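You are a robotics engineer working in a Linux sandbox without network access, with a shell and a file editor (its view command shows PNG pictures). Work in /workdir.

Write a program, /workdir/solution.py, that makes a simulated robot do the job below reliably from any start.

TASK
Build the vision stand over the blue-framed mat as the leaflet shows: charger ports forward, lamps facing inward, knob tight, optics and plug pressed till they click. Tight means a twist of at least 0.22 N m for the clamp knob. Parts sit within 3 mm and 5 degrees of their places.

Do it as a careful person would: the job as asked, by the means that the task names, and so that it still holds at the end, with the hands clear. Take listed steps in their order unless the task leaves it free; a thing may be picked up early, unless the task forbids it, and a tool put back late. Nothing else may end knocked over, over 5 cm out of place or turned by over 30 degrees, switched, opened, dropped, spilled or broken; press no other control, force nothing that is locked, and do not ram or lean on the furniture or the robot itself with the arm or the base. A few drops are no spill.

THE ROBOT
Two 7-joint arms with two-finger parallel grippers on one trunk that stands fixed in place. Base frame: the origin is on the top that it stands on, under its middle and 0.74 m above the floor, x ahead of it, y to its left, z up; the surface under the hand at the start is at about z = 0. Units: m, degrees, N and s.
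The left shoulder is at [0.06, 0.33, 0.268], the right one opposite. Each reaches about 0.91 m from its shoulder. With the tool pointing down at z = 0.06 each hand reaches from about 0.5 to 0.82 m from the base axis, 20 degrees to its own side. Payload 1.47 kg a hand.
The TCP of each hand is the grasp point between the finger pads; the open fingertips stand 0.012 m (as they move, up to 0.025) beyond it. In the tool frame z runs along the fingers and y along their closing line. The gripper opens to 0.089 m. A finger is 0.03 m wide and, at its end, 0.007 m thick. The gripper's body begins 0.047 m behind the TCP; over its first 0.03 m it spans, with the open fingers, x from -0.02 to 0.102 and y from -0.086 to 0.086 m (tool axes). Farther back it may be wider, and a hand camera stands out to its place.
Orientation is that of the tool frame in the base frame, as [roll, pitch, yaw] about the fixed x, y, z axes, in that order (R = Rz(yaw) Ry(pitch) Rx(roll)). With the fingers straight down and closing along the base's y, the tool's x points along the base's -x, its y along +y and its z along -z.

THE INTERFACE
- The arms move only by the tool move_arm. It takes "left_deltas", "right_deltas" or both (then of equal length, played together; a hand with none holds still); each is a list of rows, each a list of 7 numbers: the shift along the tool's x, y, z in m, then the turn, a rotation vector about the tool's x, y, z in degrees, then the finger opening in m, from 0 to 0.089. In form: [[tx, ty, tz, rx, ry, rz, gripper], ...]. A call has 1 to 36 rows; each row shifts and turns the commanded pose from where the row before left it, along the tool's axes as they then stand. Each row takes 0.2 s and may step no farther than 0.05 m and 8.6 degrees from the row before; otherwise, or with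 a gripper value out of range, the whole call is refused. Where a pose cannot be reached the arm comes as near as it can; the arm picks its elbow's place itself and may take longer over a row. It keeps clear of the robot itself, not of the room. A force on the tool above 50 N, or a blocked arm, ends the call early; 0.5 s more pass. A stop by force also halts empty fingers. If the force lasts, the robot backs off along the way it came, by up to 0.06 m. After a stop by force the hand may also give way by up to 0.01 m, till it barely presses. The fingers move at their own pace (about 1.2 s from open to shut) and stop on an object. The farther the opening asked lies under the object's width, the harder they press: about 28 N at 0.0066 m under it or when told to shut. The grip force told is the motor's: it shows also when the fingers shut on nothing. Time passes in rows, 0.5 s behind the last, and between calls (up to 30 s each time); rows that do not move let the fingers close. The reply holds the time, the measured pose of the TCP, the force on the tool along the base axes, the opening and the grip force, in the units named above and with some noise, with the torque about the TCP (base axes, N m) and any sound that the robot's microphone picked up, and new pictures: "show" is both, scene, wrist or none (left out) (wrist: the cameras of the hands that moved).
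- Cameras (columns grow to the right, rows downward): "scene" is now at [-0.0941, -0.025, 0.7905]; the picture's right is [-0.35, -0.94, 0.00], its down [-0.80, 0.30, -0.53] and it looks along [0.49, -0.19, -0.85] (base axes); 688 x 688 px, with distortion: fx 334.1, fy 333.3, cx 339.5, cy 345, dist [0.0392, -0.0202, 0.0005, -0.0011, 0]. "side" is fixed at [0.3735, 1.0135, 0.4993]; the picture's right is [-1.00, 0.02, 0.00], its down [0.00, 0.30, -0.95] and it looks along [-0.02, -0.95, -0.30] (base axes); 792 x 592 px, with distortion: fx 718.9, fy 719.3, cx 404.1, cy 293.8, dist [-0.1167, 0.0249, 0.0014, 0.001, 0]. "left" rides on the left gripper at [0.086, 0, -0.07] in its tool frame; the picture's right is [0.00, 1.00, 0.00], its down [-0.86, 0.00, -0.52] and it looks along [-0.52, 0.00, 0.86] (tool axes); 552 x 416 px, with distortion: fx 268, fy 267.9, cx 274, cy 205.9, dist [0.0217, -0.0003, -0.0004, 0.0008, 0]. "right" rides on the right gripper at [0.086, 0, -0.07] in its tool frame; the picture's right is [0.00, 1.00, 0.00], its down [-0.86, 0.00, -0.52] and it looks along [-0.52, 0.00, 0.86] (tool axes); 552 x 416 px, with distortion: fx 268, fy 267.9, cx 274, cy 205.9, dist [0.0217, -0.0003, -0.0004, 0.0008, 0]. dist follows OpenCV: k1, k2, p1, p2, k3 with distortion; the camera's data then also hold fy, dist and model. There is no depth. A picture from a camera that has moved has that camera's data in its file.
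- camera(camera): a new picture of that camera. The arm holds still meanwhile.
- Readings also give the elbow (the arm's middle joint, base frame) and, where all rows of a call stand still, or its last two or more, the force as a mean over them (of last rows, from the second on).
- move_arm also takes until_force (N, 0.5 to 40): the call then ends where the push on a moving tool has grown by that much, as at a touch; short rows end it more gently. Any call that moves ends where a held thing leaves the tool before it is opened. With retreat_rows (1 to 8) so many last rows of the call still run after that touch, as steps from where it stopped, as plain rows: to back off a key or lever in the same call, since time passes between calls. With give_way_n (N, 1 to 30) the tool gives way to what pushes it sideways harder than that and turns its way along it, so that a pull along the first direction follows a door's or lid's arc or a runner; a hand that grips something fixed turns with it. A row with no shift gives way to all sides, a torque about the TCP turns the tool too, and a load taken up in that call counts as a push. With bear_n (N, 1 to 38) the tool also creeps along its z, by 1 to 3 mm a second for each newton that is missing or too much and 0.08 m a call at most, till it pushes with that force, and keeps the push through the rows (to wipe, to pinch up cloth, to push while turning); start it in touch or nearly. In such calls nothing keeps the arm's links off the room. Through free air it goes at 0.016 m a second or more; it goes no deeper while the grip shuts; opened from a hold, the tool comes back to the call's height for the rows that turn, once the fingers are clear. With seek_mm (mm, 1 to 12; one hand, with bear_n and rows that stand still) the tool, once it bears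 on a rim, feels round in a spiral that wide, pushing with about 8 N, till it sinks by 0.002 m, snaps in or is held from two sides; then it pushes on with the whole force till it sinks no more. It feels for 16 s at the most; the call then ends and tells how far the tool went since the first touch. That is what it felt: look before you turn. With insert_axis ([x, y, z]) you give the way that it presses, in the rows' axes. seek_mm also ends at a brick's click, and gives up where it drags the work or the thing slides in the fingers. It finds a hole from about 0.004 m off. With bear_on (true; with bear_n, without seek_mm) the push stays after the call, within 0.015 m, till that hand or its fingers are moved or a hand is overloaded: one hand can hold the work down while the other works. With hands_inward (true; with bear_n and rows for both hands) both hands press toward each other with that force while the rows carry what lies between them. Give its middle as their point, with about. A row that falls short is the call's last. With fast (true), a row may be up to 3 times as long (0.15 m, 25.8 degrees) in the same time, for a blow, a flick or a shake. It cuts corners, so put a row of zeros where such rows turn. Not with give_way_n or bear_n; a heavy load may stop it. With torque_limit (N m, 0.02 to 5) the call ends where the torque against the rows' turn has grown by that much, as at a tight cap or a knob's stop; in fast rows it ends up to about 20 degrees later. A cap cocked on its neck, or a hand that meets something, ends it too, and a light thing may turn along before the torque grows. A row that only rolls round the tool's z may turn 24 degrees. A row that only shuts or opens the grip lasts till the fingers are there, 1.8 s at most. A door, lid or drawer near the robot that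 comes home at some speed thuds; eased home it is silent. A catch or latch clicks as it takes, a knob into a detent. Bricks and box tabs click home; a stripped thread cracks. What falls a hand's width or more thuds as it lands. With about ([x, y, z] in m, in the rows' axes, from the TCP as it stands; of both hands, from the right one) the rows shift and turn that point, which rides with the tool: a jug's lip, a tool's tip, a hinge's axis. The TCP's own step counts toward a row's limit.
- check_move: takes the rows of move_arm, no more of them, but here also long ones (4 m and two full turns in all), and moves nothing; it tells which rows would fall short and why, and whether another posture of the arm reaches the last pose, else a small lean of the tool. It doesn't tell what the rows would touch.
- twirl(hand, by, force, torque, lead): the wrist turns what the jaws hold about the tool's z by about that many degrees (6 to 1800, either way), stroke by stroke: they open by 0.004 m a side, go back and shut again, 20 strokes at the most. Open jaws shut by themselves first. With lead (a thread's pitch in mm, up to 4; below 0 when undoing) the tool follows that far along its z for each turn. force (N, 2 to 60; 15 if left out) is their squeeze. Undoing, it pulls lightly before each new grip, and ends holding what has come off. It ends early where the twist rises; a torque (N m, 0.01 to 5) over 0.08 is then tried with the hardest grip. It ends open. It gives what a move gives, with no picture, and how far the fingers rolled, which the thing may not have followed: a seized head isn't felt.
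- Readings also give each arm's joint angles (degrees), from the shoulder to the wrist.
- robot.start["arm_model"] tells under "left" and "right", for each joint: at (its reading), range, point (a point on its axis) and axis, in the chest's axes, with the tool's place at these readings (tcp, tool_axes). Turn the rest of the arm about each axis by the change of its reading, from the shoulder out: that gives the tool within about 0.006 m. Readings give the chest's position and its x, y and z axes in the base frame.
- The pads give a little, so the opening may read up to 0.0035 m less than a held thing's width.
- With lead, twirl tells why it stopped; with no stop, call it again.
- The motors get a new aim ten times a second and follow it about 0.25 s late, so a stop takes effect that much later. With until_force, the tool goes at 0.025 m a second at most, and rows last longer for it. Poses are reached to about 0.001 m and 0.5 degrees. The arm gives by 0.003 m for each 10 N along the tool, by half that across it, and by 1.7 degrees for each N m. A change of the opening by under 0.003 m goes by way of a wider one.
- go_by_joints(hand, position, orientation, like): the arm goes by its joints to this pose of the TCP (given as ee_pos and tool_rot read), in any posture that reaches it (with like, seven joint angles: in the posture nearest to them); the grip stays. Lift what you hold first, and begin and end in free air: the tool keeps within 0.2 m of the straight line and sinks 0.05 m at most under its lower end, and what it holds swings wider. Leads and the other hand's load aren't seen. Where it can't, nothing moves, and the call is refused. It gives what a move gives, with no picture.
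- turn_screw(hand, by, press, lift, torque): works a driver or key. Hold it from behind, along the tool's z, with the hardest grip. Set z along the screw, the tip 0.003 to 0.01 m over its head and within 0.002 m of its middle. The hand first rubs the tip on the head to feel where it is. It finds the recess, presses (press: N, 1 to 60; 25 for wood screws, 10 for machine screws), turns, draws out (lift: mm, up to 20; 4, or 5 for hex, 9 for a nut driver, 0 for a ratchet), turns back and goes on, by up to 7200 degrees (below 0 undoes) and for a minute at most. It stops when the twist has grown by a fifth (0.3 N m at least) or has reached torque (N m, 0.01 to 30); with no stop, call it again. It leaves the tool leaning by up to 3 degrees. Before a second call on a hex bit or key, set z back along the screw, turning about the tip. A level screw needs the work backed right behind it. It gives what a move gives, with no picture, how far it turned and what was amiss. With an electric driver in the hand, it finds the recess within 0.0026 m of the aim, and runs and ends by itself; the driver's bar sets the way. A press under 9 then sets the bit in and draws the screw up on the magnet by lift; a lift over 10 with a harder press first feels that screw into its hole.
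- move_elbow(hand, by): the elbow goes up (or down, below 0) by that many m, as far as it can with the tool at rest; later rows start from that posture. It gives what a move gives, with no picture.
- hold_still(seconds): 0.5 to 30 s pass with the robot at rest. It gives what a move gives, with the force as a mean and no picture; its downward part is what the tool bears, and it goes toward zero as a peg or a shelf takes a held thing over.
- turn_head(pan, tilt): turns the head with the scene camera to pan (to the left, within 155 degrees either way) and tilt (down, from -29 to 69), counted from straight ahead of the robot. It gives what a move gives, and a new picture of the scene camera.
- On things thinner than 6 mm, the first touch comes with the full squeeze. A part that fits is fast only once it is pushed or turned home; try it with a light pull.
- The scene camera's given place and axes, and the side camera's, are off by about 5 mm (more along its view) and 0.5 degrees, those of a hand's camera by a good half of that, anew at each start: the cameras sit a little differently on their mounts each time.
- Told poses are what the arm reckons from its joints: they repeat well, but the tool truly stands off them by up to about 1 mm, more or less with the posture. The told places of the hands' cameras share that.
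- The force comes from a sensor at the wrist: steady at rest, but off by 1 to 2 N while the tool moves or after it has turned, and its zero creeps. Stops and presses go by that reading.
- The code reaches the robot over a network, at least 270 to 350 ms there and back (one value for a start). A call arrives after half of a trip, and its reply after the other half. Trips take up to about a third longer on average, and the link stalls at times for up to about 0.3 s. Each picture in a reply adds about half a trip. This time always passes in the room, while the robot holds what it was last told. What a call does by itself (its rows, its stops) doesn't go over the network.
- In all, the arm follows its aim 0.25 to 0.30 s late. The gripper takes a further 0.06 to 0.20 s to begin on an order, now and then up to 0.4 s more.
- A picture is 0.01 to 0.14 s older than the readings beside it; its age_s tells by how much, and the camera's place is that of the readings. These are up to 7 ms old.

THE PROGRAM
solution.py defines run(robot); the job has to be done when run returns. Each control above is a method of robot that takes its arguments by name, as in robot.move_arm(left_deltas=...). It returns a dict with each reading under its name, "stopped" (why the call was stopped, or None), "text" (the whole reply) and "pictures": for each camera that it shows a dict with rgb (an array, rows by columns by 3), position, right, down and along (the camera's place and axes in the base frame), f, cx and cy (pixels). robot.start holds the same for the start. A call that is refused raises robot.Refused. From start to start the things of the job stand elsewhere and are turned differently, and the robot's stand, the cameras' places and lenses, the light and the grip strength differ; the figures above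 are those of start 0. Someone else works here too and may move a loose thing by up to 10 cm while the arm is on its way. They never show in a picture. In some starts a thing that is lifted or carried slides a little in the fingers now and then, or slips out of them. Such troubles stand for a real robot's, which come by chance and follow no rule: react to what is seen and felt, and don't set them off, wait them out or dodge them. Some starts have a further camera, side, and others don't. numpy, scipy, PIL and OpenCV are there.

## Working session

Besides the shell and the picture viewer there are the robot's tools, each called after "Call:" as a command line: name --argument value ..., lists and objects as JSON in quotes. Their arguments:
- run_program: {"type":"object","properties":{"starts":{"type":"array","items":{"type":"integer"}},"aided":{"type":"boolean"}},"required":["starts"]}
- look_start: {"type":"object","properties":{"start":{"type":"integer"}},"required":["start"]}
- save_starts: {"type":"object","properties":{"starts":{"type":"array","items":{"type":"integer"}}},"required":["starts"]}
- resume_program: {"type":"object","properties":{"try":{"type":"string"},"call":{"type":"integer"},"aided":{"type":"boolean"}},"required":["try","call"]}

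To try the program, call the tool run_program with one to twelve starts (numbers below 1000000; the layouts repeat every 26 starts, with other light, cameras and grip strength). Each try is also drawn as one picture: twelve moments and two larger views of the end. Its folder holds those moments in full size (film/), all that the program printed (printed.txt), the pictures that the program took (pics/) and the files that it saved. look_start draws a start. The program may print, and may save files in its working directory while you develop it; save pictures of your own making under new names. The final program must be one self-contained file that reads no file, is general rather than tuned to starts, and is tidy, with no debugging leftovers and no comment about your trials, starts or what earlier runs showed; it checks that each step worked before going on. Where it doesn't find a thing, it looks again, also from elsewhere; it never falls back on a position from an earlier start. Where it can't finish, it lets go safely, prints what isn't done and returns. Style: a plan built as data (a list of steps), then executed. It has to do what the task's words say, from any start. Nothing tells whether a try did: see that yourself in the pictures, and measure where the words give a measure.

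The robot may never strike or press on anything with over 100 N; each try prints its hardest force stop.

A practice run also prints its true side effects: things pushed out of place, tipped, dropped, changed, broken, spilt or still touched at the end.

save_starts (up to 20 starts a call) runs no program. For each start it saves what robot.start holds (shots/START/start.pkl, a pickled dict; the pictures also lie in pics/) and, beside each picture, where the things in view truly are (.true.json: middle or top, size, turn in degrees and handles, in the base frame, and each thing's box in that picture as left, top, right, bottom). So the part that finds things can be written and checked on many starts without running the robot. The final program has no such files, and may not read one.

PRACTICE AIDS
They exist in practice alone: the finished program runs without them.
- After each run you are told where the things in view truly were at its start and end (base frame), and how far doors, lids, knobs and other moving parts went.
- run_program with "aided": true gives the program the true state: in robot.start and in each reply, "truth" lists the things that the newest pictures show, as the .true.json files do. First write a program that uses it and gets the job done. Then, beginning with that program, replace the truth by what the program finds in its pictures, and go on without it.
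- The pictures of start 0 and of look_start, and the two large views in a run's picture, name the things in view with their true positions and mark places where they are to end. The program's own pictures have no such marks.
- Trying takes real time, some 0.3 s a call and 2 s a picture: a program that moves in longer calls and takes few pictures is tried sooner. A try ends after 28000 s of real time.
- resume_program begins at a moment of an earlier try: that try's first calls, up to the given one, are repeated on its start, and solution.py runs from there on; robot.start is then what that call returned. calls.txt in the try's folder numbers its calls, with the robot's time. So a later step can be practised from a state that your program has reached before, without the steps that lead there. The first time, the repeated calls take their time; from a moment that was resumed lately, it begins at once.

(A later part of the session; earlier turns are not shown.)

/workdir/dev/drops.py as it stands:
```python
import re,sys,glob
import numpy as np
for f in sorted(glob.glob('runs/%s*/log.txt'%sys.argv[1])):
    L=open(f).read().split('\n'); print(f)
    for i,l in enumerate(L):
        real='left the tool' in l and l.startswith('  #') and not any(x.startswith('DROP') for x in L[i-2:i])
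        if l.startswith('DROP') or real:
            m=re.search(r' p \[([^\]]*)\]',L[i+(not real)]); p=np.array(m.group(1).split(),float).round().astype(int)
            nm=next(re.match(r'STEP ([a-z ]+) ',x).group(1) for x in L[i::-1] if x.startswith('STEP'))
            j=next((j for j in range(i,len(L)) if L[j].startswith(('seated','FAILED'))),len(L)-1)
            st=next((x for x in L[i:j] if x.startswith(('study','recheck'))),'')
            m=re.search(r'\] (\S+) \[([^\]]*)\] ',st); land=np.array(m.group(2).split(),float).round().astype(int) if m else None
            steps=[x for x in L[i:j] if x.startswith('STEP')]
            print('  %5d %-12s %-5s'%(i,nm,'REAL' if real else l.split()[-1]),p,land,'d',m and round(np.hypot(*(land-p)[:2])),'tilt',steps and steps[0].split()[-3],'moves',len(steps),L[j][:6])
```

```bash
cd /workdir && ls && wc -l src/*.py && cat mk.sh && cat dev/quiet.py && python3 dev/drops.py 030
```

```text
__pycache__
dev
ev.sh
lay.py
lg.sh
mk.sh
pics
runs
shots
solution.py
src
start0
tr.sh
    85 src/00_geom.py
   100 src/10_kin.py
   204 src/20_shape.py
    71 src/30_robot.py
    30 src/35_parts.py
    99 src/36_kit.py
   255 src/40_picture.py
   165 src/45_search.py
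   202 src/46_find.py
   336 src/50_motion.py
   248 src/60_bench.py
   329 src/70_grasp.py
   383 src/80_job.py
  2507 total
#!/bin/bash
cd /workdir; cat src/*.py "$@" > solution.py; python3 -m py_compile solution.py; date

_print=print
def print(*a,**k):
    if 'file' in k or not str(a[0]).startswith('While'): _print(*a,**k)
ATTEMPTS=14
runs/030_start10/log.txt
runs/030_start11/log.txt
runs/030_start12/log.txt
    253 part nest    REAL  [ 215 -162  119] [ 205 -172    7] d 14 tilt 0 moves 1 seated
    484 side lamp    REAL  [471 -81 204] [499 -33  17] d 56 tilt 107 moves 2 seated
    890 camera       REAL  [ 478 -385  145] [ 440 -357   18] d 47 tilt 0 moves 1 seated
runs/030_start15/log.txt
runs/030_start16/log.txt
runs/030_start18/log.txt
    205 green peg    REAL  [224 -98 140] [ -16 -111    7] d 240 tilt 89 moves 1 seated
```

```bash
cd /workdir && cat src/80_job.py
```

```text
# ---------------------------------------------------------------- doing the steps

ATTEMPTS = 24
LOOK_HEIGHT = 22 * MM
HOME = 2.5 * MM
KNOB_TORQUE, KNOB_LEAD, KNOB_TRAVEL = 0.35, 1.25, 7.3 * MM
SWERVE = 1.6 * MM


def in_place(part, goal):
    return np.all(np.less(part.off(goal), (3 * MM, 5)))


class Builder(Bench):
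    """Carries out the steps of the plan."""
    surroundings = None

    def choose(self, step, failed):
        """The next move toward doing the step: with its own part, or with one that is in the way."""
        def move_of(part, seats, leeway=0):
            if not part.kind.sides and part.tilt > 1:
                part.T = part.T @ turn(EZ, heading(part.T[2]))
            source = Site(part, self.others(part), self)
            easy = 8 + part.tilt / 30 + 4 * self.set_aside[part.kind]
            tries = (seats, easy), (spares(part, self, seats), 30 + leeway), (seats, 25 + leeway)
            return next(filter(None, (choose_move(source, targets, failed, limit) for targets, limit in tries)), None)

        part = self.locate(step)
        self.surroundings = self.room(low=True), Clutter(self.clutter())
        shares = (0, 0.5, 1) if step.depth >= 12 else (0, 1) if step.finish == 'screw' else (0,)
        seats = [Seat(step, part, self, share * (step.depth - 5) * MM) for share in shares]
        shaft = np.vstack([seats[0].part.cloud + height * EZ for height in (0, 0.02, 0.04)])
        gaps = {other: other.distance(np.r_[part.cloud, shaft]).min() for other in self.loose if other is not part}
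        hindering = [other for other in gaps if other.distance(shaft).min() < 2 * MM]
        if not hindering and (move := move_of(part, seats)):
            return move
        near = [other for other in gaps if gaps[other] < 0.07 and other.kind not in self.set_aside]
        for other in hindering or sorted(near, key=gaps.get):
            if move := move_of(other, []):
                return move
        if not hindering and (move := move_of(part, seats, 30)):
            return move
        self.forget(part)
        self.mistakes.append(part)
        raise Trouble(f'there is no way to get hold of the {step.kind.name}')

    def approach(self, move, site, grasp):
        """Bring the tool to the top of its way down to the site."""
        arm, path = self.use(move.arm), site.access(move.arm, move.flip, grasp, move.index)[1]
        room = self.room()
        way = path and path[-len(site.lifts(room.floor)):]
        for posture, _ in itertools.islice(arm.postures(way, site.room, move.flip), 3) if way else ():
            if arm.travel(posture, room) and arm.trace(arm.q, way, site.room, 8 * MM) is not None:
                arm.way_in = path
                return
        raise Blocked(f'the {arm.name} arm has no clear way')

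    # Taking a part

    def recheck(self, part, picture):
        """Correct the part's pose by a new picture."""
        others = part.beside(self.others(part), 0.12)
        if not best_views(part.cloud, [picture], others):
            return
        pictures = (picture, *part.pictures)
        if part.level:
            T = fit(part, [picture], (2, 2, 0.2, 0, 0, 4 * (part.kind.sides > 0 or part.tilt > 1)), others, search=10)
        else:
            T = fit(part, pictures[:4], (2, 2, 2, 6, 6, 6), others, search=10)
        seen = rated(part.at(T), [picture], others)
        log('recheck', part.kind.name, np.round(seen.off(part.T), 4), round(seen.rating, 2), seen.middle * 1e3, truth_near(self.robot, seen))
        if seen.rating < 0.15 and edge_support(seen, [picture], others) < 0.65:
            self.forget(part)
            self.mistakes.append(part)
            raise Rethink(f'the {part.kind.name} is not where it was')
        seen = oriented(seen, pictures, others)
        changed = np.any(np.greater(seen.off(part.T), (5 * MM, 12)))
        part.T, part.pictures = seen.T, pictures
        if changed:
            raise Rethink(f'the {part.kind.name} lies otherwise than it seemed to')

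    def seize(self, move):
        """Feel down the last of the way, and close the fingers on the part."""
        arm, part, grasp = move.arm, move.source.part, move.take
        arm.feel(shift(z=0.02) @ move.start, move.start, force=5, step=5 * MM)
        log('short', np.round(apart(arm.T, move.start), 4))
        if apart(arm.T, move.start)[0] > 3 * MM:
            part.studied, part.rating = False, SURE
            self.mistakes.append(part.at(part.T))
            raise Trouble(f'the fingers did not get round the {part.kind.name}')
        arm.grip(grasp.width - 0.01 if grasp.exact else 0)

    def take(self, move):
        """Take hold of the part, after looking at it twice on the way down."""
        arm, part, grasp, offset = move.arm, move.source.part, move.take, OFFSETS[move.index]
        self.approach(move, move.source, grasp)
        arm.opening = move.source.opening(grasp, move.index)
        self.recheck(part, arm.picture())
        low = max(part.cloud[:, 2].max() + 0.045, arm.way_in[-1][2, 3] + 0.03)
        self.recheck(part, arm.picture(*[T for T in arm.way_in if T[2, 3] > low]))
        self.seize(move)
        self.forget(part)
        log('width', round((arm.width - grasp.width) * 1e3, 1))
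        if not arm.holding or (grasp.exact and abs(arm.width - grasp.width + 0.5 * MM) > 3.5 * MM):
            raise Trouble(f'the fingers missed the {part.kind.name}')
        if KIT.count(part.kind) == 1:
            self.accounted.add(part.kind)
        error = step_of(inverse(arm.T) @ move.start) * [1, 0, 1, 0, 1, 0]
        arm.load = replace(part, T=nudge(error) @ inverse(move.give.tool(offset)), pictures=())

    # Setting a part down

    def carry(self, move):
        """Lift the part and bring it over the move's target."""
        arm = move.arm
        arm.feel(goal := shift(z=0.015) @ arm.T, force=15, step=5 * MM)
        if apart(arm.T, goal)[0] > 5 * MM:
            arm.load = None
            raise Trouble(f'the {move.take.kind.name} did not come up')
        arm.way_in = arm.way_in[-len(move.source.lifts(self.room().floor)):]
        arm.withdraw()
        self.approach(move, move.target, move.give)

    def view_load(self, arm, height):
        """Take a picture that high over the end of the way down, and find in it how the load sits in the fingers."""
        def misfit(T):
            return 1 - edge_support(held.at(T), [picture], masked=False)

        def fitted(slide, spread):
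            start = held.at(pose(slide * pads[:3, 2]) @ held.T)
            return fit(start, [picture], spread, search=8, pivot=pads, masked=False)

        above = shift(z=height) @ arm.way_in[-1]
        picture = arm.picture(*[T for T in arm.way_in if arm.T[2, 3] > T[2, 3] > above[2, 3]], above)
        if not arm.holding:
            raise Trouble(f'the {arm.load.kind.name} has slipped out of the fingers')
        held = arm.load.at(arm.T @ arm.load.T)
        pads = arm.T @ turn(EY, heading(-arm.T[2, [2, 0]]))
        firm = fitted(0, (0.25, 0.4, 0.2, 0.1, 0.5, 0.1))
        slid = min((fitted(slide * MM, (0.2, 0.4, 3, 0.1, 3, 0.1)) for slide in (0, 5, 10)), key=misfit)
        log('held', *[((held.at(T).middle - held.middle) @ arm.T[:3, :3] * 1e3, round(np.degrees(step_of(T @ inverse(held.T))[3:] @ arm.T[:3, 1]), 1), round(1 - misfit(T), 2)) for T in (firm, slid)], truth_in_hand(self.robot, held, arm), note(picture, 'give', held))
        arm.load.T = inverse(arm.T) @ (slid if misfit(slid) < 0.7 * misfit(firm) else firm)
        return picture

    def let_go(self, move):
        """Open the fingers, and tell where the part is left."""
        arm = move.arm
        part, arm.load = arm.load.at(arm.T @ arm.load.T), None
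        arm.grip(max(move.target.opening(move.give, move.index), arm.width + 4 * MM))
        return part

    def set_down(self, move):
        """Set the part down loose at the move's target."""
        arm, goal = move.arm, move.target.part.T
        if move.give.exact:
            self.view_load(arm, LOOK_HEIGHT + 0.01)
        tool = goal @ inverse(arm.load.T)
        arm.glide(*[T for T in arm.way_in[:-2] if T[2, 3] < arm.T[2, 3]], shift(z=0.02) @ tool, rest=2)
        arm.feel(shift(z=-3 * MM) @ tool, force=2.5, step=1.5 * MM)
        self.loose.append(replace(self.let_go(move), T=goal, rating=SURE, studied=False))
        if isinstance(move.target, Spare):
            self.set_aside[move.take.kind] += 1
        arm.withdraw()

    # Building a part in

    def aim(self, arm, step):
        """Find the host and the load in one picture, and bring the load just over its way in."""
        picture = self.view_load(arm, step.depth * MM + LOOK_HEIGHT)
        host = self.fitted(step.host)
        others = host.beside(self.others(host), 0.1) + [arm.load.at(arm.T @ arm.load.T)]
        spin = 1 if step.host in (None, NEST, BOOM) else 0
        T = fit(host, [picture], (1.5, 1.5, 0.5, 0.05, 0.05, spin), others, search=8)
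        log('host', step_of(inverse(self.goal(step)) @ T @ inverse(host.T) @ self.goal(step)) * [1e3, 1e3, 1e3, 57, 57, 57], round(edge_support(Body(host.shape, T), [picture], others), 2))
        host.T = T
        seat = self.goal(step) @ inverse(arm.load.T)
        arm.glide(shift(z=(step.depth + 5) * MM) @ seat, step=0.01, rest=3)
        return seat

    def snaps(self):
        return sum(sound.count('snap') + sound.count('click') for sound in self.sounds)

    def latched(self):
        """Whether more catches were heard to take than to come undone since the step began."""
        return self.snaps() > sum(sound.count('pop') for sound in self.sounds)

    def lower(self, arm, step, seat, lift):
        """Lower the load into its seat, feeling for the way in. Tells whether it got there."""
        def short():
            return arm.T[2, 3] - seat[2, 3] - max(lift, KNOB_TRAVEL * (step.finish == 'screw'))

        def pending():
            return arm.holding and self.snaps() == snaps

        def press(limit):
            """Press by small steps, giving way to the side, till the catch takes or the push reaches the limit."""
            before = short()
            for _ in range(30):
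                push, left = arm.force - tare, short()
                if not pending() or push[2] > limit or left < -2 * HOME:
                    return
                down = max(min(2 * (before - left), left - HOME) * (push[2] < 1.5), 0.8 * MM)
                arm.inch(np.r_[np.clip(push[:2], -4, 4) * 0.1 * MM, -down])
                before = left

        snaps, tare, clicks = self.snaps(), arm.force, step.finish == 'click' and not lift
        heights = np.minimum([step.depth * MM + 4 * MM, HOME if clicks else lift or -4 * MM], (arm.T - seat)[2, 3])
        arm.feel(*[shift(z=height) @ seat for height in heights], force=3 if clicks else 4, step=1.2 * MM)
        if clicks:
            press(8)
        log('short', (arm.T - seat)[:3, 3] * 1e3)
        if pending() and short() > HOME:
            arm.play(arm.still(5), bear_n=8, seek_mm=4, insert_axis=(-arm.T[2, :3]).tolist())
        if clicks and short() < 3 * HOME:
            press(16)
        log('short', (arm.T - seat)[:3, 3] * 1e3)
        if not arm.holding:
            raise Trouble(f'the {step.kind.name} has slipped out of the fingers')
        return short() < HOME * (1 + (self.snaps() > snaps))

    def screw(self, arm):
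        """Run the knob down its thread. Tells whether it came tight."""
        arm.play(arm.still(5), bear_n=6)
        for _ in range(5):
            reply = arm.read(self.robot.twirl(hand=arm.name, by=1800, force=20, torque=KNOB_TORQUE, lead=KNOB_LEAD))
            if reply['stopped']:
                return 'torque asked for' in reply['stopped']
        return False

    def build_in(self, move):
        """Bring the part home in its seat, let go of it and check that it sits there."""
        arm, step, lift = move.arm, move.target.step, move.target.lift
        seat = self.goal(step) @ inverse(arm.load.T)
        way = (arm.T - seat)[:3, 3]
        lean = apart(arm.T, seat)[1] if step.kind.sides else angle_between(arm.T[2, :3], seat[2, :3])
        started = np.hypot(*way[:2]) < 3.5 * MM and way[2] < step.depth * MM and lean < 6
        if not (started and self.lower(arm, step, shift(z=-way[2]) @ arm.T, lift)):
            self.carry(move)
            if not any(self.lower(arm, step, self.aim(arm, step), lift) for _ in range(3)):
                raise Trouble(f'the {step.kind.name} does not go into its seat')
        tight, goal = self.screw(arm) if move.target.twirled else step.finish != 'screw', self.goal(step)
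        part = self.let_go(move).at(goal if tight else shift(z=KNOB_TRAVEL) @ goal)
        self.last_seen[step.kind] = part.middle
        picture = arm.picture(shift(z=0.045) @ arm.T)
        arm.withdraw()
        others = part.beside(self.bodies(), 0.1)
        seen = part.at(fit(part, [picture], (1, 1, 3, 0.3, 0.3, 2), others, search=10))
        log('seated', step_of(inverse(goal) @ seen.T) * [1e3, 1e3, 1e3, 57, 57, 57], round(edge_support(seen, [picture], others), 2), tight, part.middle * 1e3, truth_near(self.robot, part), note(picture, 'done', part))
        if not in_place(seen, goal) or edge_support(seen, [picture], others) < 0.45:
            seen = self.study(part)
        if tight and seen.rating > LEAST_RATING and in_place(seen, goal):
            self.built[step] = part
            if step.kind in OPTICS:
                self.true_up(picture, step.kind is RING)
            if step.finish != 'click' or self.latched():
                return
            del self.built[step]
        if seen.rating > LEAST_RATING:
            self.loose.append(seen)

    # Truing up the optics

    def swerve(self, picture):
        """Find the camera arm in the picture, and tell how far aside of the mat's middle it holds the ring light."""
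        boom = self.fitted(BOOM)
        plate = fit(self.plate, [picture], (1.5, 1.5, 0.3, 0.05, 0.05, 0.5), self.others(self.plate), search=8)
        boom.T = fit(boom, [picture], (1, 2, 0.5, 0.05, 0.05, 1.5), self.others(boom), search=10)
        for step, part in self.built.items():
            if step.kind in OPTICS:
                part.T = self.goal(step)
        log('swerve', (inverse(plate) @ self.fitted(RING).T)[:3, 3] * 1e3, self.sounds)
        return (inverse(plate) @ self.fitted(RING).T)[1, 3]

    def true_up(self, picture, first):
        """Where need be, take hold of the ring light, bring it over the mat's middle and push it toward the column.

        The camera arm has play on the column, and the ring's catch lets go on the far side of its hole.
        """
        ring, failed = self.fitted(RING), []
        toward, aside, _ = self.plate.T[:3, :3].T
        for _ in range(3):
            swerve = self.swerve(picture)
            if self.latched() and abs(swerve) < SWERVE and not first:
                return
            self.surroundings = self.room(low=True), Clutter(self.clutter())
            site = Site(ring, self.others(ring), self)
            if not (move := choose_move(site, [site], failed, 25)):
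                return
            log('STEP true', round(move.cost, 1), move.arm.name, move.flip, type(move.take).__name__, move.take.pitch, move.take.azimuth, OFFSETS[move.index] * 1e3)
            with self.attempt(move, failed):
                arm = move.arm
                self.approach(move, site, move.take)
                arm.grip(site.opening(move.take, move.index))
                arm.glide(*arm.way_in[:-2])
                self.seize(move)
                if not arm.holding:
                    raise Trouble('the fingers slid off')
                arm.feel(pose(-swerve * aside) @ arm.T, force=6, step=0.5 * MM)
                for way, force in ((toward, 4), (-EZ, 6), (toward, 7)):
                    arm.feel(pose(4 * MM * way) @ arm.T, force=force, step=0.5 * MM)
                    if self.latched():
                        break
                arm.grip(site.opening(move.take, move.index))
                picture, first = arm.picture(shift(z=0.045) @ arm.T), False
                arm.withdraw()

    # The steps

    def recover(self, move):
        """After trouble, put back what the fingers still hold, and get them clear."""
        arm, source = move.arm, move.source
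        if arm.load and arm.holding:
            T = source.part.T @ move.take.tool() @ inverse(move.give.tool())
            back = replace(move, target=Site(source.part.at(T), self.bodies(), self))
            with suppress(Trouble):
                self.carry(back)
                self.set_down(back)
        if arm.load and arm.holding:
            with suppress(Trouble):
                arm.back_off(self.room())
            with suppress(Trouble):
                arm.feel(shift(z=-arm.T[2, 3]) @ arm.T, force=3, step=5 * MM)
        if arm.load:
            self.last_seen[arm.load.kind], arm.load = arm.T[:3, 3], None
        with suppress(Trouble):
            if arm.opening < move.take.width:
                arm.grip(max(move.take.width, arm.width) + 2 * LEAST_GAP)
            arm.way_in = arm.way_in or [shift(z=self.floor() + 0.05 - arm.T[2, 3]) @ arm.T]
            arm.withdraw()

    @contextmanager
    def attempt(self, move, failed):
        """If the move runs into trouble, get clear and add it to the failed ones."""
        try:
            yield
        except Trouble as trouble:
            print(f'While handling the {move.take.kind.name}: {trouble}.')
            log('TROUBLE', trouble)
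            self.recover(move)
            failed.append((move.arm, move.start, trouble.weight))
        gc.collect()

    def carry_out(self, step):
        """Make moves till the step is done."""
        failed = []
        self.sounds.clear()
        self.set_aside.clear()
        for _ in range(ATTEMPTS):
            try:
                move = self.choose(step, failed)
            except Trouble as trouble:
                print(f'While looking for a way to fit the {step.kind.name}: {trouble}.')
                log('TROUBLE', trouble)
                continue
            log('STEP', move.take.kind.name, round(move.cost, 1), move.arm.name, move.flip, type(move.take).__name__, move.take.pitch, move.give.azimuth, OFFSETS[move.index] * 1e3, type(move.target).__name__, getattr(move.target, 'lift', None), round(move.source.part.tilt), round(move.target.part.tilt), memory())
            with self.attempt(move, failed):
                self.take(move)
                if isinstance(move.target, Seat):
                    self.build_in(move)
                else:
                    self.carry(move)
                    self.set_down(move)
            if step in self.built:
                return
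        raise Trouble(f'the {step.kind.name} could not be fitted')

    def stand_back(self):
        if self.active:
            self.active.park(self.room())


def run(robot):
    cv2.setNumThreads(1)
    builder = Builder(robot)
    try:
        builder.survey()
        for step in PLAN:
            builder.carry_out(step)
    except (Trouble, robot.Refused) as trouble:
        print(f'Stopping: {trouble}.')
    builder.stand_back()
    undone = [step.kind.name for step in PLAN if step not in builder.built]
    print(f'Not done: {", ".join(undone)}.' if undone else 'The vision stand is built.')
```

Call:
run_program --starts '[19,20,21,22,23,24]' --aided true

```text
start 19: the program ran to its end; ended at 2476 s after 869 calls; force stops 0; side effects: none; picture: runs/031_start19/film.png
truly, at the start (base frame, m): corner peg middle [0.459, 0.084, 0.015], turned 64.0 degrees; corner peg middle [0.286, -0.263, 0.015], turned -169.0 degrees; corner peg middle [0.256, -0.195, 0.008], turned 9.0 degrees; corner peg middle [0.3, -0.197, 0.008], turned 180.0 degrees; side lamp middle [0.334, 0.194, 0.032], turned 112.0 degrees; side lamp middle [0.265, 0.082, 0.032], turned -92.0 degrees; part nest middle [0.083, -0.083, 0.008], turned -117.0 degrees; demo charger middle [0.064, -0.197, 0.015], turned 107.0 degrees; column middle [0.42, -0.338, 0.085], turned -26.0 degrees; camera arm middle [0.394, -0.23, 0.01], turned -90.0 degrees; clamp collar middle [0.116, 0.01, 0.005], turned -104.0 degrees; clamp knob middle [0.48, 0.209, 0.011], turned -71.0 degrees; ring light middle [0.207, -0.303, 0.014], turned 35.0 degrees; lens middle [0.627, -0.315, 0.021], turned 176.0 degrees; camera middle [0.183, -0.214, 0.019], turned 18.0 degrees; radio plug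 middle [0.107, 0.186, 0.018], turned -174.0 degrees
truly, at the end (base frame, m): corner peg middle [0.223, 0.007, 0.019], turned -168.0 degrees; corner peg middle [0.223, -0.117, 0.019], turned -36.0 degrees; corner peg middle [0.347, 0.007, 0.019], turned -41.0 degrees; corner peg middle [0.347, -0.117, 0.019], turned 5.0 degrees; side lamp middle [0.285, 0.038, 0.036], turned -90.0 degrees; side lamp middle [0.285, -0.148, 0.036], turned 90.0 degrees; part nest middle [0.285, -0.055, 0.024], turned 90.0 degrees; demo charger middle [0.285, -0.055, 0.039], turned -90.0 degrees; column middle [0.397, -0.055, 0.101], turned -90.0 degrees; camera arm middle [0.334, -0.055, 0.155], turned -90.0 degrees; clamp collar middle [0.397, -0.055, 0.17], turned -134.0 degrees; clamp knob middle [0.397, -0.055, 0.186], turned -22.0 degrees; ring light middle [0.284, -0.055, 0.155], turned -70.0 degrees; camera middle [0.283, -0.055, 0.201], turned -98.0 degrees; radio plug middle [0.283, -0.055, 0.229], turned 178.0 degrees; laser pointer middle [0.349, -0.055, 0.161], turned -162.0 degrees
The vision stand is built.
2441 1909 cpu 348 MB 585 12:45:54

start 20: the program ran to its end; ended at 1469 s after 533 calls; force stops 0; side effects: none; picture: runs/031_start20/film.png
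truly, at the start (base frame, m): corner peg middle [0.379, -0.136, 0.015], turned -124.0 degrees; corner peg middle [0.119, -0.219, 0.015], turned 85.0 degrees; corner peg middle [0.165, -0.438, 0.015], turned -162.0 degrees; corner peg middle [0.137, -0.159, 0.015], turned -178.0 degrees; side lamp middle [0.19, -0.247, 0.032], turned 64.0 degrees; side lamp middle [0.107, -0.408, 0.032], turned 87.0 degrees; part nest middle [0.167, -0.511, 0.008], turned -59.0 degrees; demo charger middle [0.089, -0.636, 0.015], turned -2.0 degrees; column middle [0.528, -0.671, 0.085], turned -118.0 degrees; camera arm middle [0.435, -0.577, 0.01], turned -96.0 degrees; clamp collar middle [0.497, -0.131, 0.005], turned -50.0 degrees; clamp knob middle [0.474, -0.269, 0.011], turned 132.0 degrees; ring light middle [0.388, -0.671, 0.014], turned 170.0 degrees; lens middle [0.499, -0.492, 0.021], turned -33.0 degrees; camera middle [0.275, -0.585, 0.019], turned -72.0 degrees; radio plug middle [0.19, -0.302, 0.018], turned 116.0 degrees
truly, at the end (base frame, m): corner peg middle [0.273, -0.343, 0.019], turned -65.0 degrees; corner peg middle [0.273, -0.467, 0.019], turned -30.0 degrees; corner peg middle [0.397, -0.343, 0.019], turned -156.0 degrees; corner peg middle [0.397, -0.467, 0.019], turned 13.0 degrees; side lamp middle [0.335, -0.498, 0.036], turned 90.0 degrees; side lamp middle [0.335, -0.312, 0.036], turned -90.0 degrees; part nest middle [0.335, -0.405, 0.024], turned -90.0 degrees; demo charger middle [0.335, -0.404, 0.039], turned -90.0 degrees; column middle [0.447, -0.405, 0.101], turned -180.0 degrees; camera arm middle [0.384, -0.405, 0.155], turned -90.0 degrees; clamp collar middle [0.447, -0.405, 0.17], turned -35.0 degrees; clamp knob middle [0.447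, -0.405, 0.186], turned -144.0 degrees; ring light middle [0.334, -0.405, 0.155], turned 95.0 degrees; lens middle [0.334, -0.405, 0.167], turned -69.0 degrees; camera middle [0.334, -0.405, 0.201], turned -127.0 degrees; radio plug middle [0.334, -0.405, 0.229], turned 113.0 degrees
The vision stand is built.
1665 1253 cpu 228 MB 489 12:32:56

start 21: the program ran to its end; ended at 1652 s after 601 calls; force stops 0; side effects: none; picture: runs/031_start21/film.png
truly, at the start (base frame, m): corner peg middle [0.498, -0.015, 0.015], turned 14.0 degrees; corner peg middle [0.249, 0.071, 0.015], turned 140.0 degrees; corner peg middle [0.244, -0.075, 0.015], turned -20.0 degrees; corner peg middle [0.55, 0.129, 0.015], turned 44.0 degrees; side lamp middle [0.511, -0.221, 0.032], turned 167.0 degrees; side lamp middle [0.134, -0.119, 0.032], turned -140.0 degrees; part nest middle [0.133, -0.227, 0.008], turned -177.0 degrees; demo charger middle [0.187, -0.373, 0.015], turned 136.0 degrees; column middle [0.549, -0.494, 0.085], turned 0.0 degrees; camera arm middle [0.409, -0.372, 0.01], turned -81.0 degrees; clamp collar middle [0.07, -0.131, 0.005], turned -66.0 degrees; clamp knob middle [0.492, -0.061, 0.011], turned -14.0 degrees; ring light middle [0.296, -0.484, 0.014], turned -151.0 degrees; lens middle [0.281, -0.387, 0.021], turned 147.0 degrees; camera middle [0.426, -0.488, 0.019], turned -147.0 degrees; radio plug middle [0.19, -0.14, 0.018], turned 50.0 degrees
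truly, at the end (base frame, m): corner peg middle [0.273, -0.143, 0.019], turned -80.0 degrees; corner peg middle [0.273, -0.267, 0.019], turned 51.0 degrees; corner peg middle [0.397, -0.143, 0.019], turned 11.0 degrees; corner peg middle [0.397, -0.267, 0.019], turned -173.0 degrees; side lamp middle [0.335, -0.112, 0.036], turned -90.0 degrees; side lamp middle [0.335, -0.298, 0.036], turned 89.0 degrees; part nest middle [0.335, -0.205, 0.024], turned -89.0 degrees; demo charger middle [0.335, -0.205, 0.039], turned -89.0 degrees; column middle [0.447, -0.205, 0.101], turned 180.0 degrees; camera arm middle [0.384, -0.205, 0.155], turned -90.0 degrees; clamp collar middle [0.447, -0.205, 0.17], turned 84.0 degrees; clamp knob middle [0.447, -0.205, 0.186], turned 74.0 degrees; ring light middle [0.334, -0.205, 0.155], turned -58.0 degrees; lens middle [0.334, -0.205, 0.167], turned -85.0 degrees; camera middle [0.333, -0.205, 0.201], turned -138.0 degrees; radio plug middle [0.333, -0.205, 0.229], turned -143.0 degrees
The vision stand is built.
1647 1320 cpu 184 MB 490 12:32:41

start 22: the program ran to its end; ended at 3307 s after 1145 calls; force stops 0; side effects: none; picture: runs/031_start22/film.png
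truly, at the start (base frame, m): corner peg middle [0.299, -0.171, 0.015], turned -160.0 degrees; corner peg middle [0.428, -0.178, 0.008], turned -178.0 degrees; corner peg middle [0.132, -0.055, 0.015], turned 69.0 degrees; corner peg middle [0.499, -0.214, 0.015], turned -171.0 degrees; side lamp middle [0.571, -0.008, 0.032], turned -148.0 degrees; side lamp middle [0.498, -0.135, 0.032], turned -157.0 degrees; part nest middle [0.141, -0.439, 0.008], turned -111.0 degrees; demo charger middle [0.372, -0.58, 0.015], turned 86.0 degrees; column middle [0.275, -0.509, 0.085], turned -137.0 degrees; camera arm middle [0.425, -0.472, 0.01], turned 78.0 degrees; clamp collar middle [0.475, -0.035, 0.005], turned -97.0 degrees; clamp knob middle [0.376, -0.046, 0.011], turned -24.0 degrees; ring light middle [0.095, -0.57, 0.014], turned -161.0 degrees; lens middle [0.16, -0.259, 0.021], turned -66.0 degrees; camera middle [0.275, -0.438, 0.019], turned 69.0 degrees; radio plug middle [0.181, -0.195, 0.018], turned 163.0 degrees
truly, at the end (base frame, m): corner peg middle [0.273, -0.243, 0.019], turned -77.0 degrees; corner peg middle [0.273, -0.367, 0.019], turned -20.0 degrees; corner peg middle [0.397, -0.243, 0.019], turned -12.0 degrees; corner peg middle [0.397, -0.367, 0.019], turned 151.0 degrees; side lamp middle [0.335, -0.212, 0.036], turned -90.0 degrees; side lamp middle [0.335, -0.398, 0.036], turned 90.0 degrees; part nest middle [0.335, -0.305, 0.024], turned 90.0 degrees; demo charger middle [0.336, -0.305, 0.039], turned -90.0 degrees; column middle [0.447, -0.305, 0.101], turned -180.0 degrees; camera arm middle [0.384, -0.305, 0.155], turned -90.0 degrees; clamp collar middle [0.448, -0.305, 0.17], turned -10.0 degrees; clamp knob middle [0.447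, -0.305, 0.186], turned -151.0 degrees; ring light middle [0.334, -0.305, 0.155], turned 70.0 degrees; lens middle [0.334, -0.305, 0.167], turned -43.0 degrees; camera middle [0.334, -0.305, 0.201], turned -54.0 degrees; radio plug middle [0.334, -0.305, 0.229], turned 79.0 degrees
The vision stand is built.
2962 2226 cpu 555 MB 617 12:54:54

start 23: the program ran to its end; ended at 1589 s after 591 calls; force stops 0; side effects: none; picture: runs/031_start23/film.png
truly, at the start (base frame, m): corner peg middle [0.113, 0.216, 0.015], turned -127.0 degrees; corner peg middle [0.174, -0.237, 0.015], turned 140.0 degrees; corner peg middle [0.142, -0.09, 0.015], turned -153.0 degrees; corner peg middle [0.272, 0.215, 0.015], turned 52.0 degrees; side lamp middle [0.136, -0.031, 0.032], turned -160.0 degrees; side lamp middle [0.126, 0.074, 0.032], turned -145.0 degrees; part nest middle [0.092, -0.196, 0.008], turned 118.0 degrees; demo charger middle [0.201, -0.339, 0.015], turned 24.0 degrees; column middle [0.449, -0.164, 0.085], turned -86.0 degrees; camera arm middle [0.379, -0.241, 0.01], turned -88.0 degrees; clamp collar middle [0.443, 0.1, 0.005], turned 1.0 degrees; clamp knob middle [0.45, -0.105, 0.011], turned -71.0 degrees; ring light middle [0.332, -0.326, 0.014], turned 86.0 degrees; lens middle [0.505, -0.324, 0.021], turned -10.0 degrees; camera middle [0.244, -0.231, 0.019], turned 145.0 degrees; radio plug middle [0.464, -0.019, 0.018], turned -100.0 degrees
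truly, at the end (base frame, m): corner peg middle [0.223, 0.007, 0.019], turned 47.0 degrees; corner peg middle [0.223, -0.117, 0.019], turned -176.0 degrees; corner peg middle [0.347, 0.007, 0.019], turned -61.0 degrees; corner peg middle [0.347, -0.117, 0.019], turned 148.0 degrees; side lamp middle [0.285, -0.148, 0.036], turned 90.0 degrees; side lamp middle [0.285, 0.038, 0.036], turned -90.0 degrees; part nest middle [0.285, -0.055, 0.024], turned 90.0 degrees; demo charger middle [0.284, -0.056, 0.039], turned -90.0 degrees; column middle [0.397, -0.055, 0.101], turned -90.0 degrees; camera arm middle [0.334, -0.055, 0.155], turned -90.0 degrees; clamp collar middle [0.397, -0.055, 0.17], turned 30.0 degrees; clamp knob middle [0.397, -0.055, 0.186], turned -67.0 degrees; ring light middle [0.284, -0.055, 0.155], turned -6.0 degrees; lens middle [0.284, -0.055, 0.167], turned -121.0 degrees; camera middle [0.284, -0.055, 0.201], turned 15.0 degrees; radio plug middle [0.283, -0.055, 0.228], turned -135.0 degrees
The vision stand is built.
1681 1339 cpu 185 MB 451 12:33:12

start 24: the program ran to its end; ended at 1688 s after 607 calls; force stops 0; side effects: none; picture: runs/031_start24/film.png
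truly, at the start (base frame, m): corner peg middle [0.176, -0.066, 0.015], turned 167.0 degrees; corner peg middle [0.274, 0.011, 0.019], turned 57.0 degrees; corner peg middle [0.579, 0.158, 0.015], turned 4.0 degrees; corner peg middle [0.137, -0.208, 0.015], turned -140.0 degrees; side lamp middle [0.201, -0.157, 0.032], turned 166.0 degrees; side lamp middle [0.347, -0.027, 0.032], turned -10.0 degrees; part nest middle [0.133, -0.008, 0.008], turned 0.0 degrees; demo charger middle [0.346, -0.323, 0.015], turned 128.0 degrees; column middle [0.659, -0.435, 0.085], turned -158.0 degrees; camera arm middle [0.462, -0.383, 0.01], turned 175.0 degrees; clamp collar middle [0.476, 0.104, 0.005], turned 9.0 degrees; clamp knob middle [0.482, 0.047, 0.011], turned 54.0 degrees; ring light middle [0.252, -0.452, 0.014], turned -125.0 degrees; lens middle [0.352, -0.423, 0.021], turned -47.0 degrees; camera middle [0.067, -0.154, 0.019], turned -126.0 degrees; radio plug middle [0.229, -0.222, 0.018], turned 165.0 degrees
truly, at the end (base frame, m): corner peg middle [0.273, -0.093, 0.019], turned -25.0 degrees; corner peg middle [0.273, -0.217, 0.019], turned -145.0 degrees; corner peg middle [0.397, -0.093, 0.019], turned -53.0 degrees; corner peg middle [0.397, -0.217, 0.019], turned -19.0 degrees; side lamp middle [0.335, -0.248, 0.036], turned 90.0 degrees; side lamp middle [0.335, -0.062, 0.036], turned -90.0 degrees; part nest middle [0.335, -0.155, 0.024], turned -90.0 degrees; demo charger middle [0.335, -0.156, 0.039], turned -90.0 degrees; column middle [0.447, -0.155, 0.101], turned 90.0 degrees; camera arm middle [0.384, -0.155, 0.155], turned -90.0 degrees; clamp collar middle [0.446, -0.155, 0.17], turned -152.0 degrees; clamp knob middle [0.447, -0.155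, 0.186], turned -173.0 degrees; ring light middle [0.334, -0.156, 0.154], turned -16.0 degrees; lens middle [0.334, -0.156, 0.167], turned 2.0 degrees; camera middle [0.333, -0.156, 0.201], turned -165.0 degrees; radio plug middle [0.333, -0.156, 0.228], turned -168.0 degrees
The vision stand is built.
1680 1339 cpu 195 MB 479 12:33:26
```

```bash
cd /workdir && python3 dev/drops.py 031; for s in 19 20 21 22 23 24; do echo == $s; grep -c STEP runs/031_start$s/log.txt; grep TROUBLE runs/031_start$s/log.txt | cut -c1-150; done; for s in 10 11 12 15 16 18; do echo == $s; grep -c STEP runs/030_start$s/log.txt; grep TROUBLE runs/030_start$s/log.txt | cut -c1-150; done
```

```text
runs/031_start19/log.txt
runs/031_start20/log.txt
runs/031_start21/log.txt
runs/031_start22/log.txt
    272 yellow peg   REAL  [ 397 -222   81] [ 421 -258   23] d 43 tilt 90 moves 3 seated
    323 yellow peg   REAL  [ 422 -258  124] [ 421 -257   24] d 1 tilt 90 moves 2 seated
    566 green peg    REAL  [125 -53 124] [ 180 -197   34] d 154 tilt 180 moves 5 seated
    695 green peg    REAL  [ 204 -572   35] [ 272 -371   16] d 212 tilt 90 moves 3 seated
   1287 clamp knob   REAL  [376 -46 132] [291 -19  11] d 89 tilt 180 moves 2 seated
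runs/031_start23/log.txt
runs/031_start24/log.txt
== 19
27
TROUBLE the fingers did not get round the black peg
== 20
22
TROUBLE the part nest is not where it was
TROUBLE the fingers did not get round the clamp knob
== 21
22
== 22
38
TROUBLE the yellow peg is not where it was
TROUBLE the yellow peg has slipped out of the fingers
TROUBLE the left arm was stopped: stopped (left hand): the held thing left the tool; the commanded pose is now the measured one
TROUBLE the left arm was stopped: stopped (left hand): the held thing left the tool; the commanded pose is now the measured one
TROUBLE the fingers missed the green peg
TROUBLE the right arm was stopped: stopped in row 7 (right hand): the held thing left the tool; the commanded pose is now the measured one
== 23
19
== 24
22
TROUBLE the column does not go into its seat
== 10
21
== 11
29
TROUBLE the red peg is not where it was
== 12
23
TROUBLE the left arm was stopped: stopped in row 8 (left hand): the held thing left the tool; the commanded pose is now the measured one
TROUBLE the right arm was stopped: stopped (right hand): the held thing left the tool; the commanded pose is now the measured one
TROUBLE the right arm was stopped: stopped (right hand): the held thing left the tool; the commanded pose is now the measured one
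== 15
24
== 16
22
TROUBLE the ring light is not where it was
== 18
22
TROUBLE the right arm was stopped: stopped in row 14 (right hand): the held thing left the tool; the commanded pose is now the measured one
```

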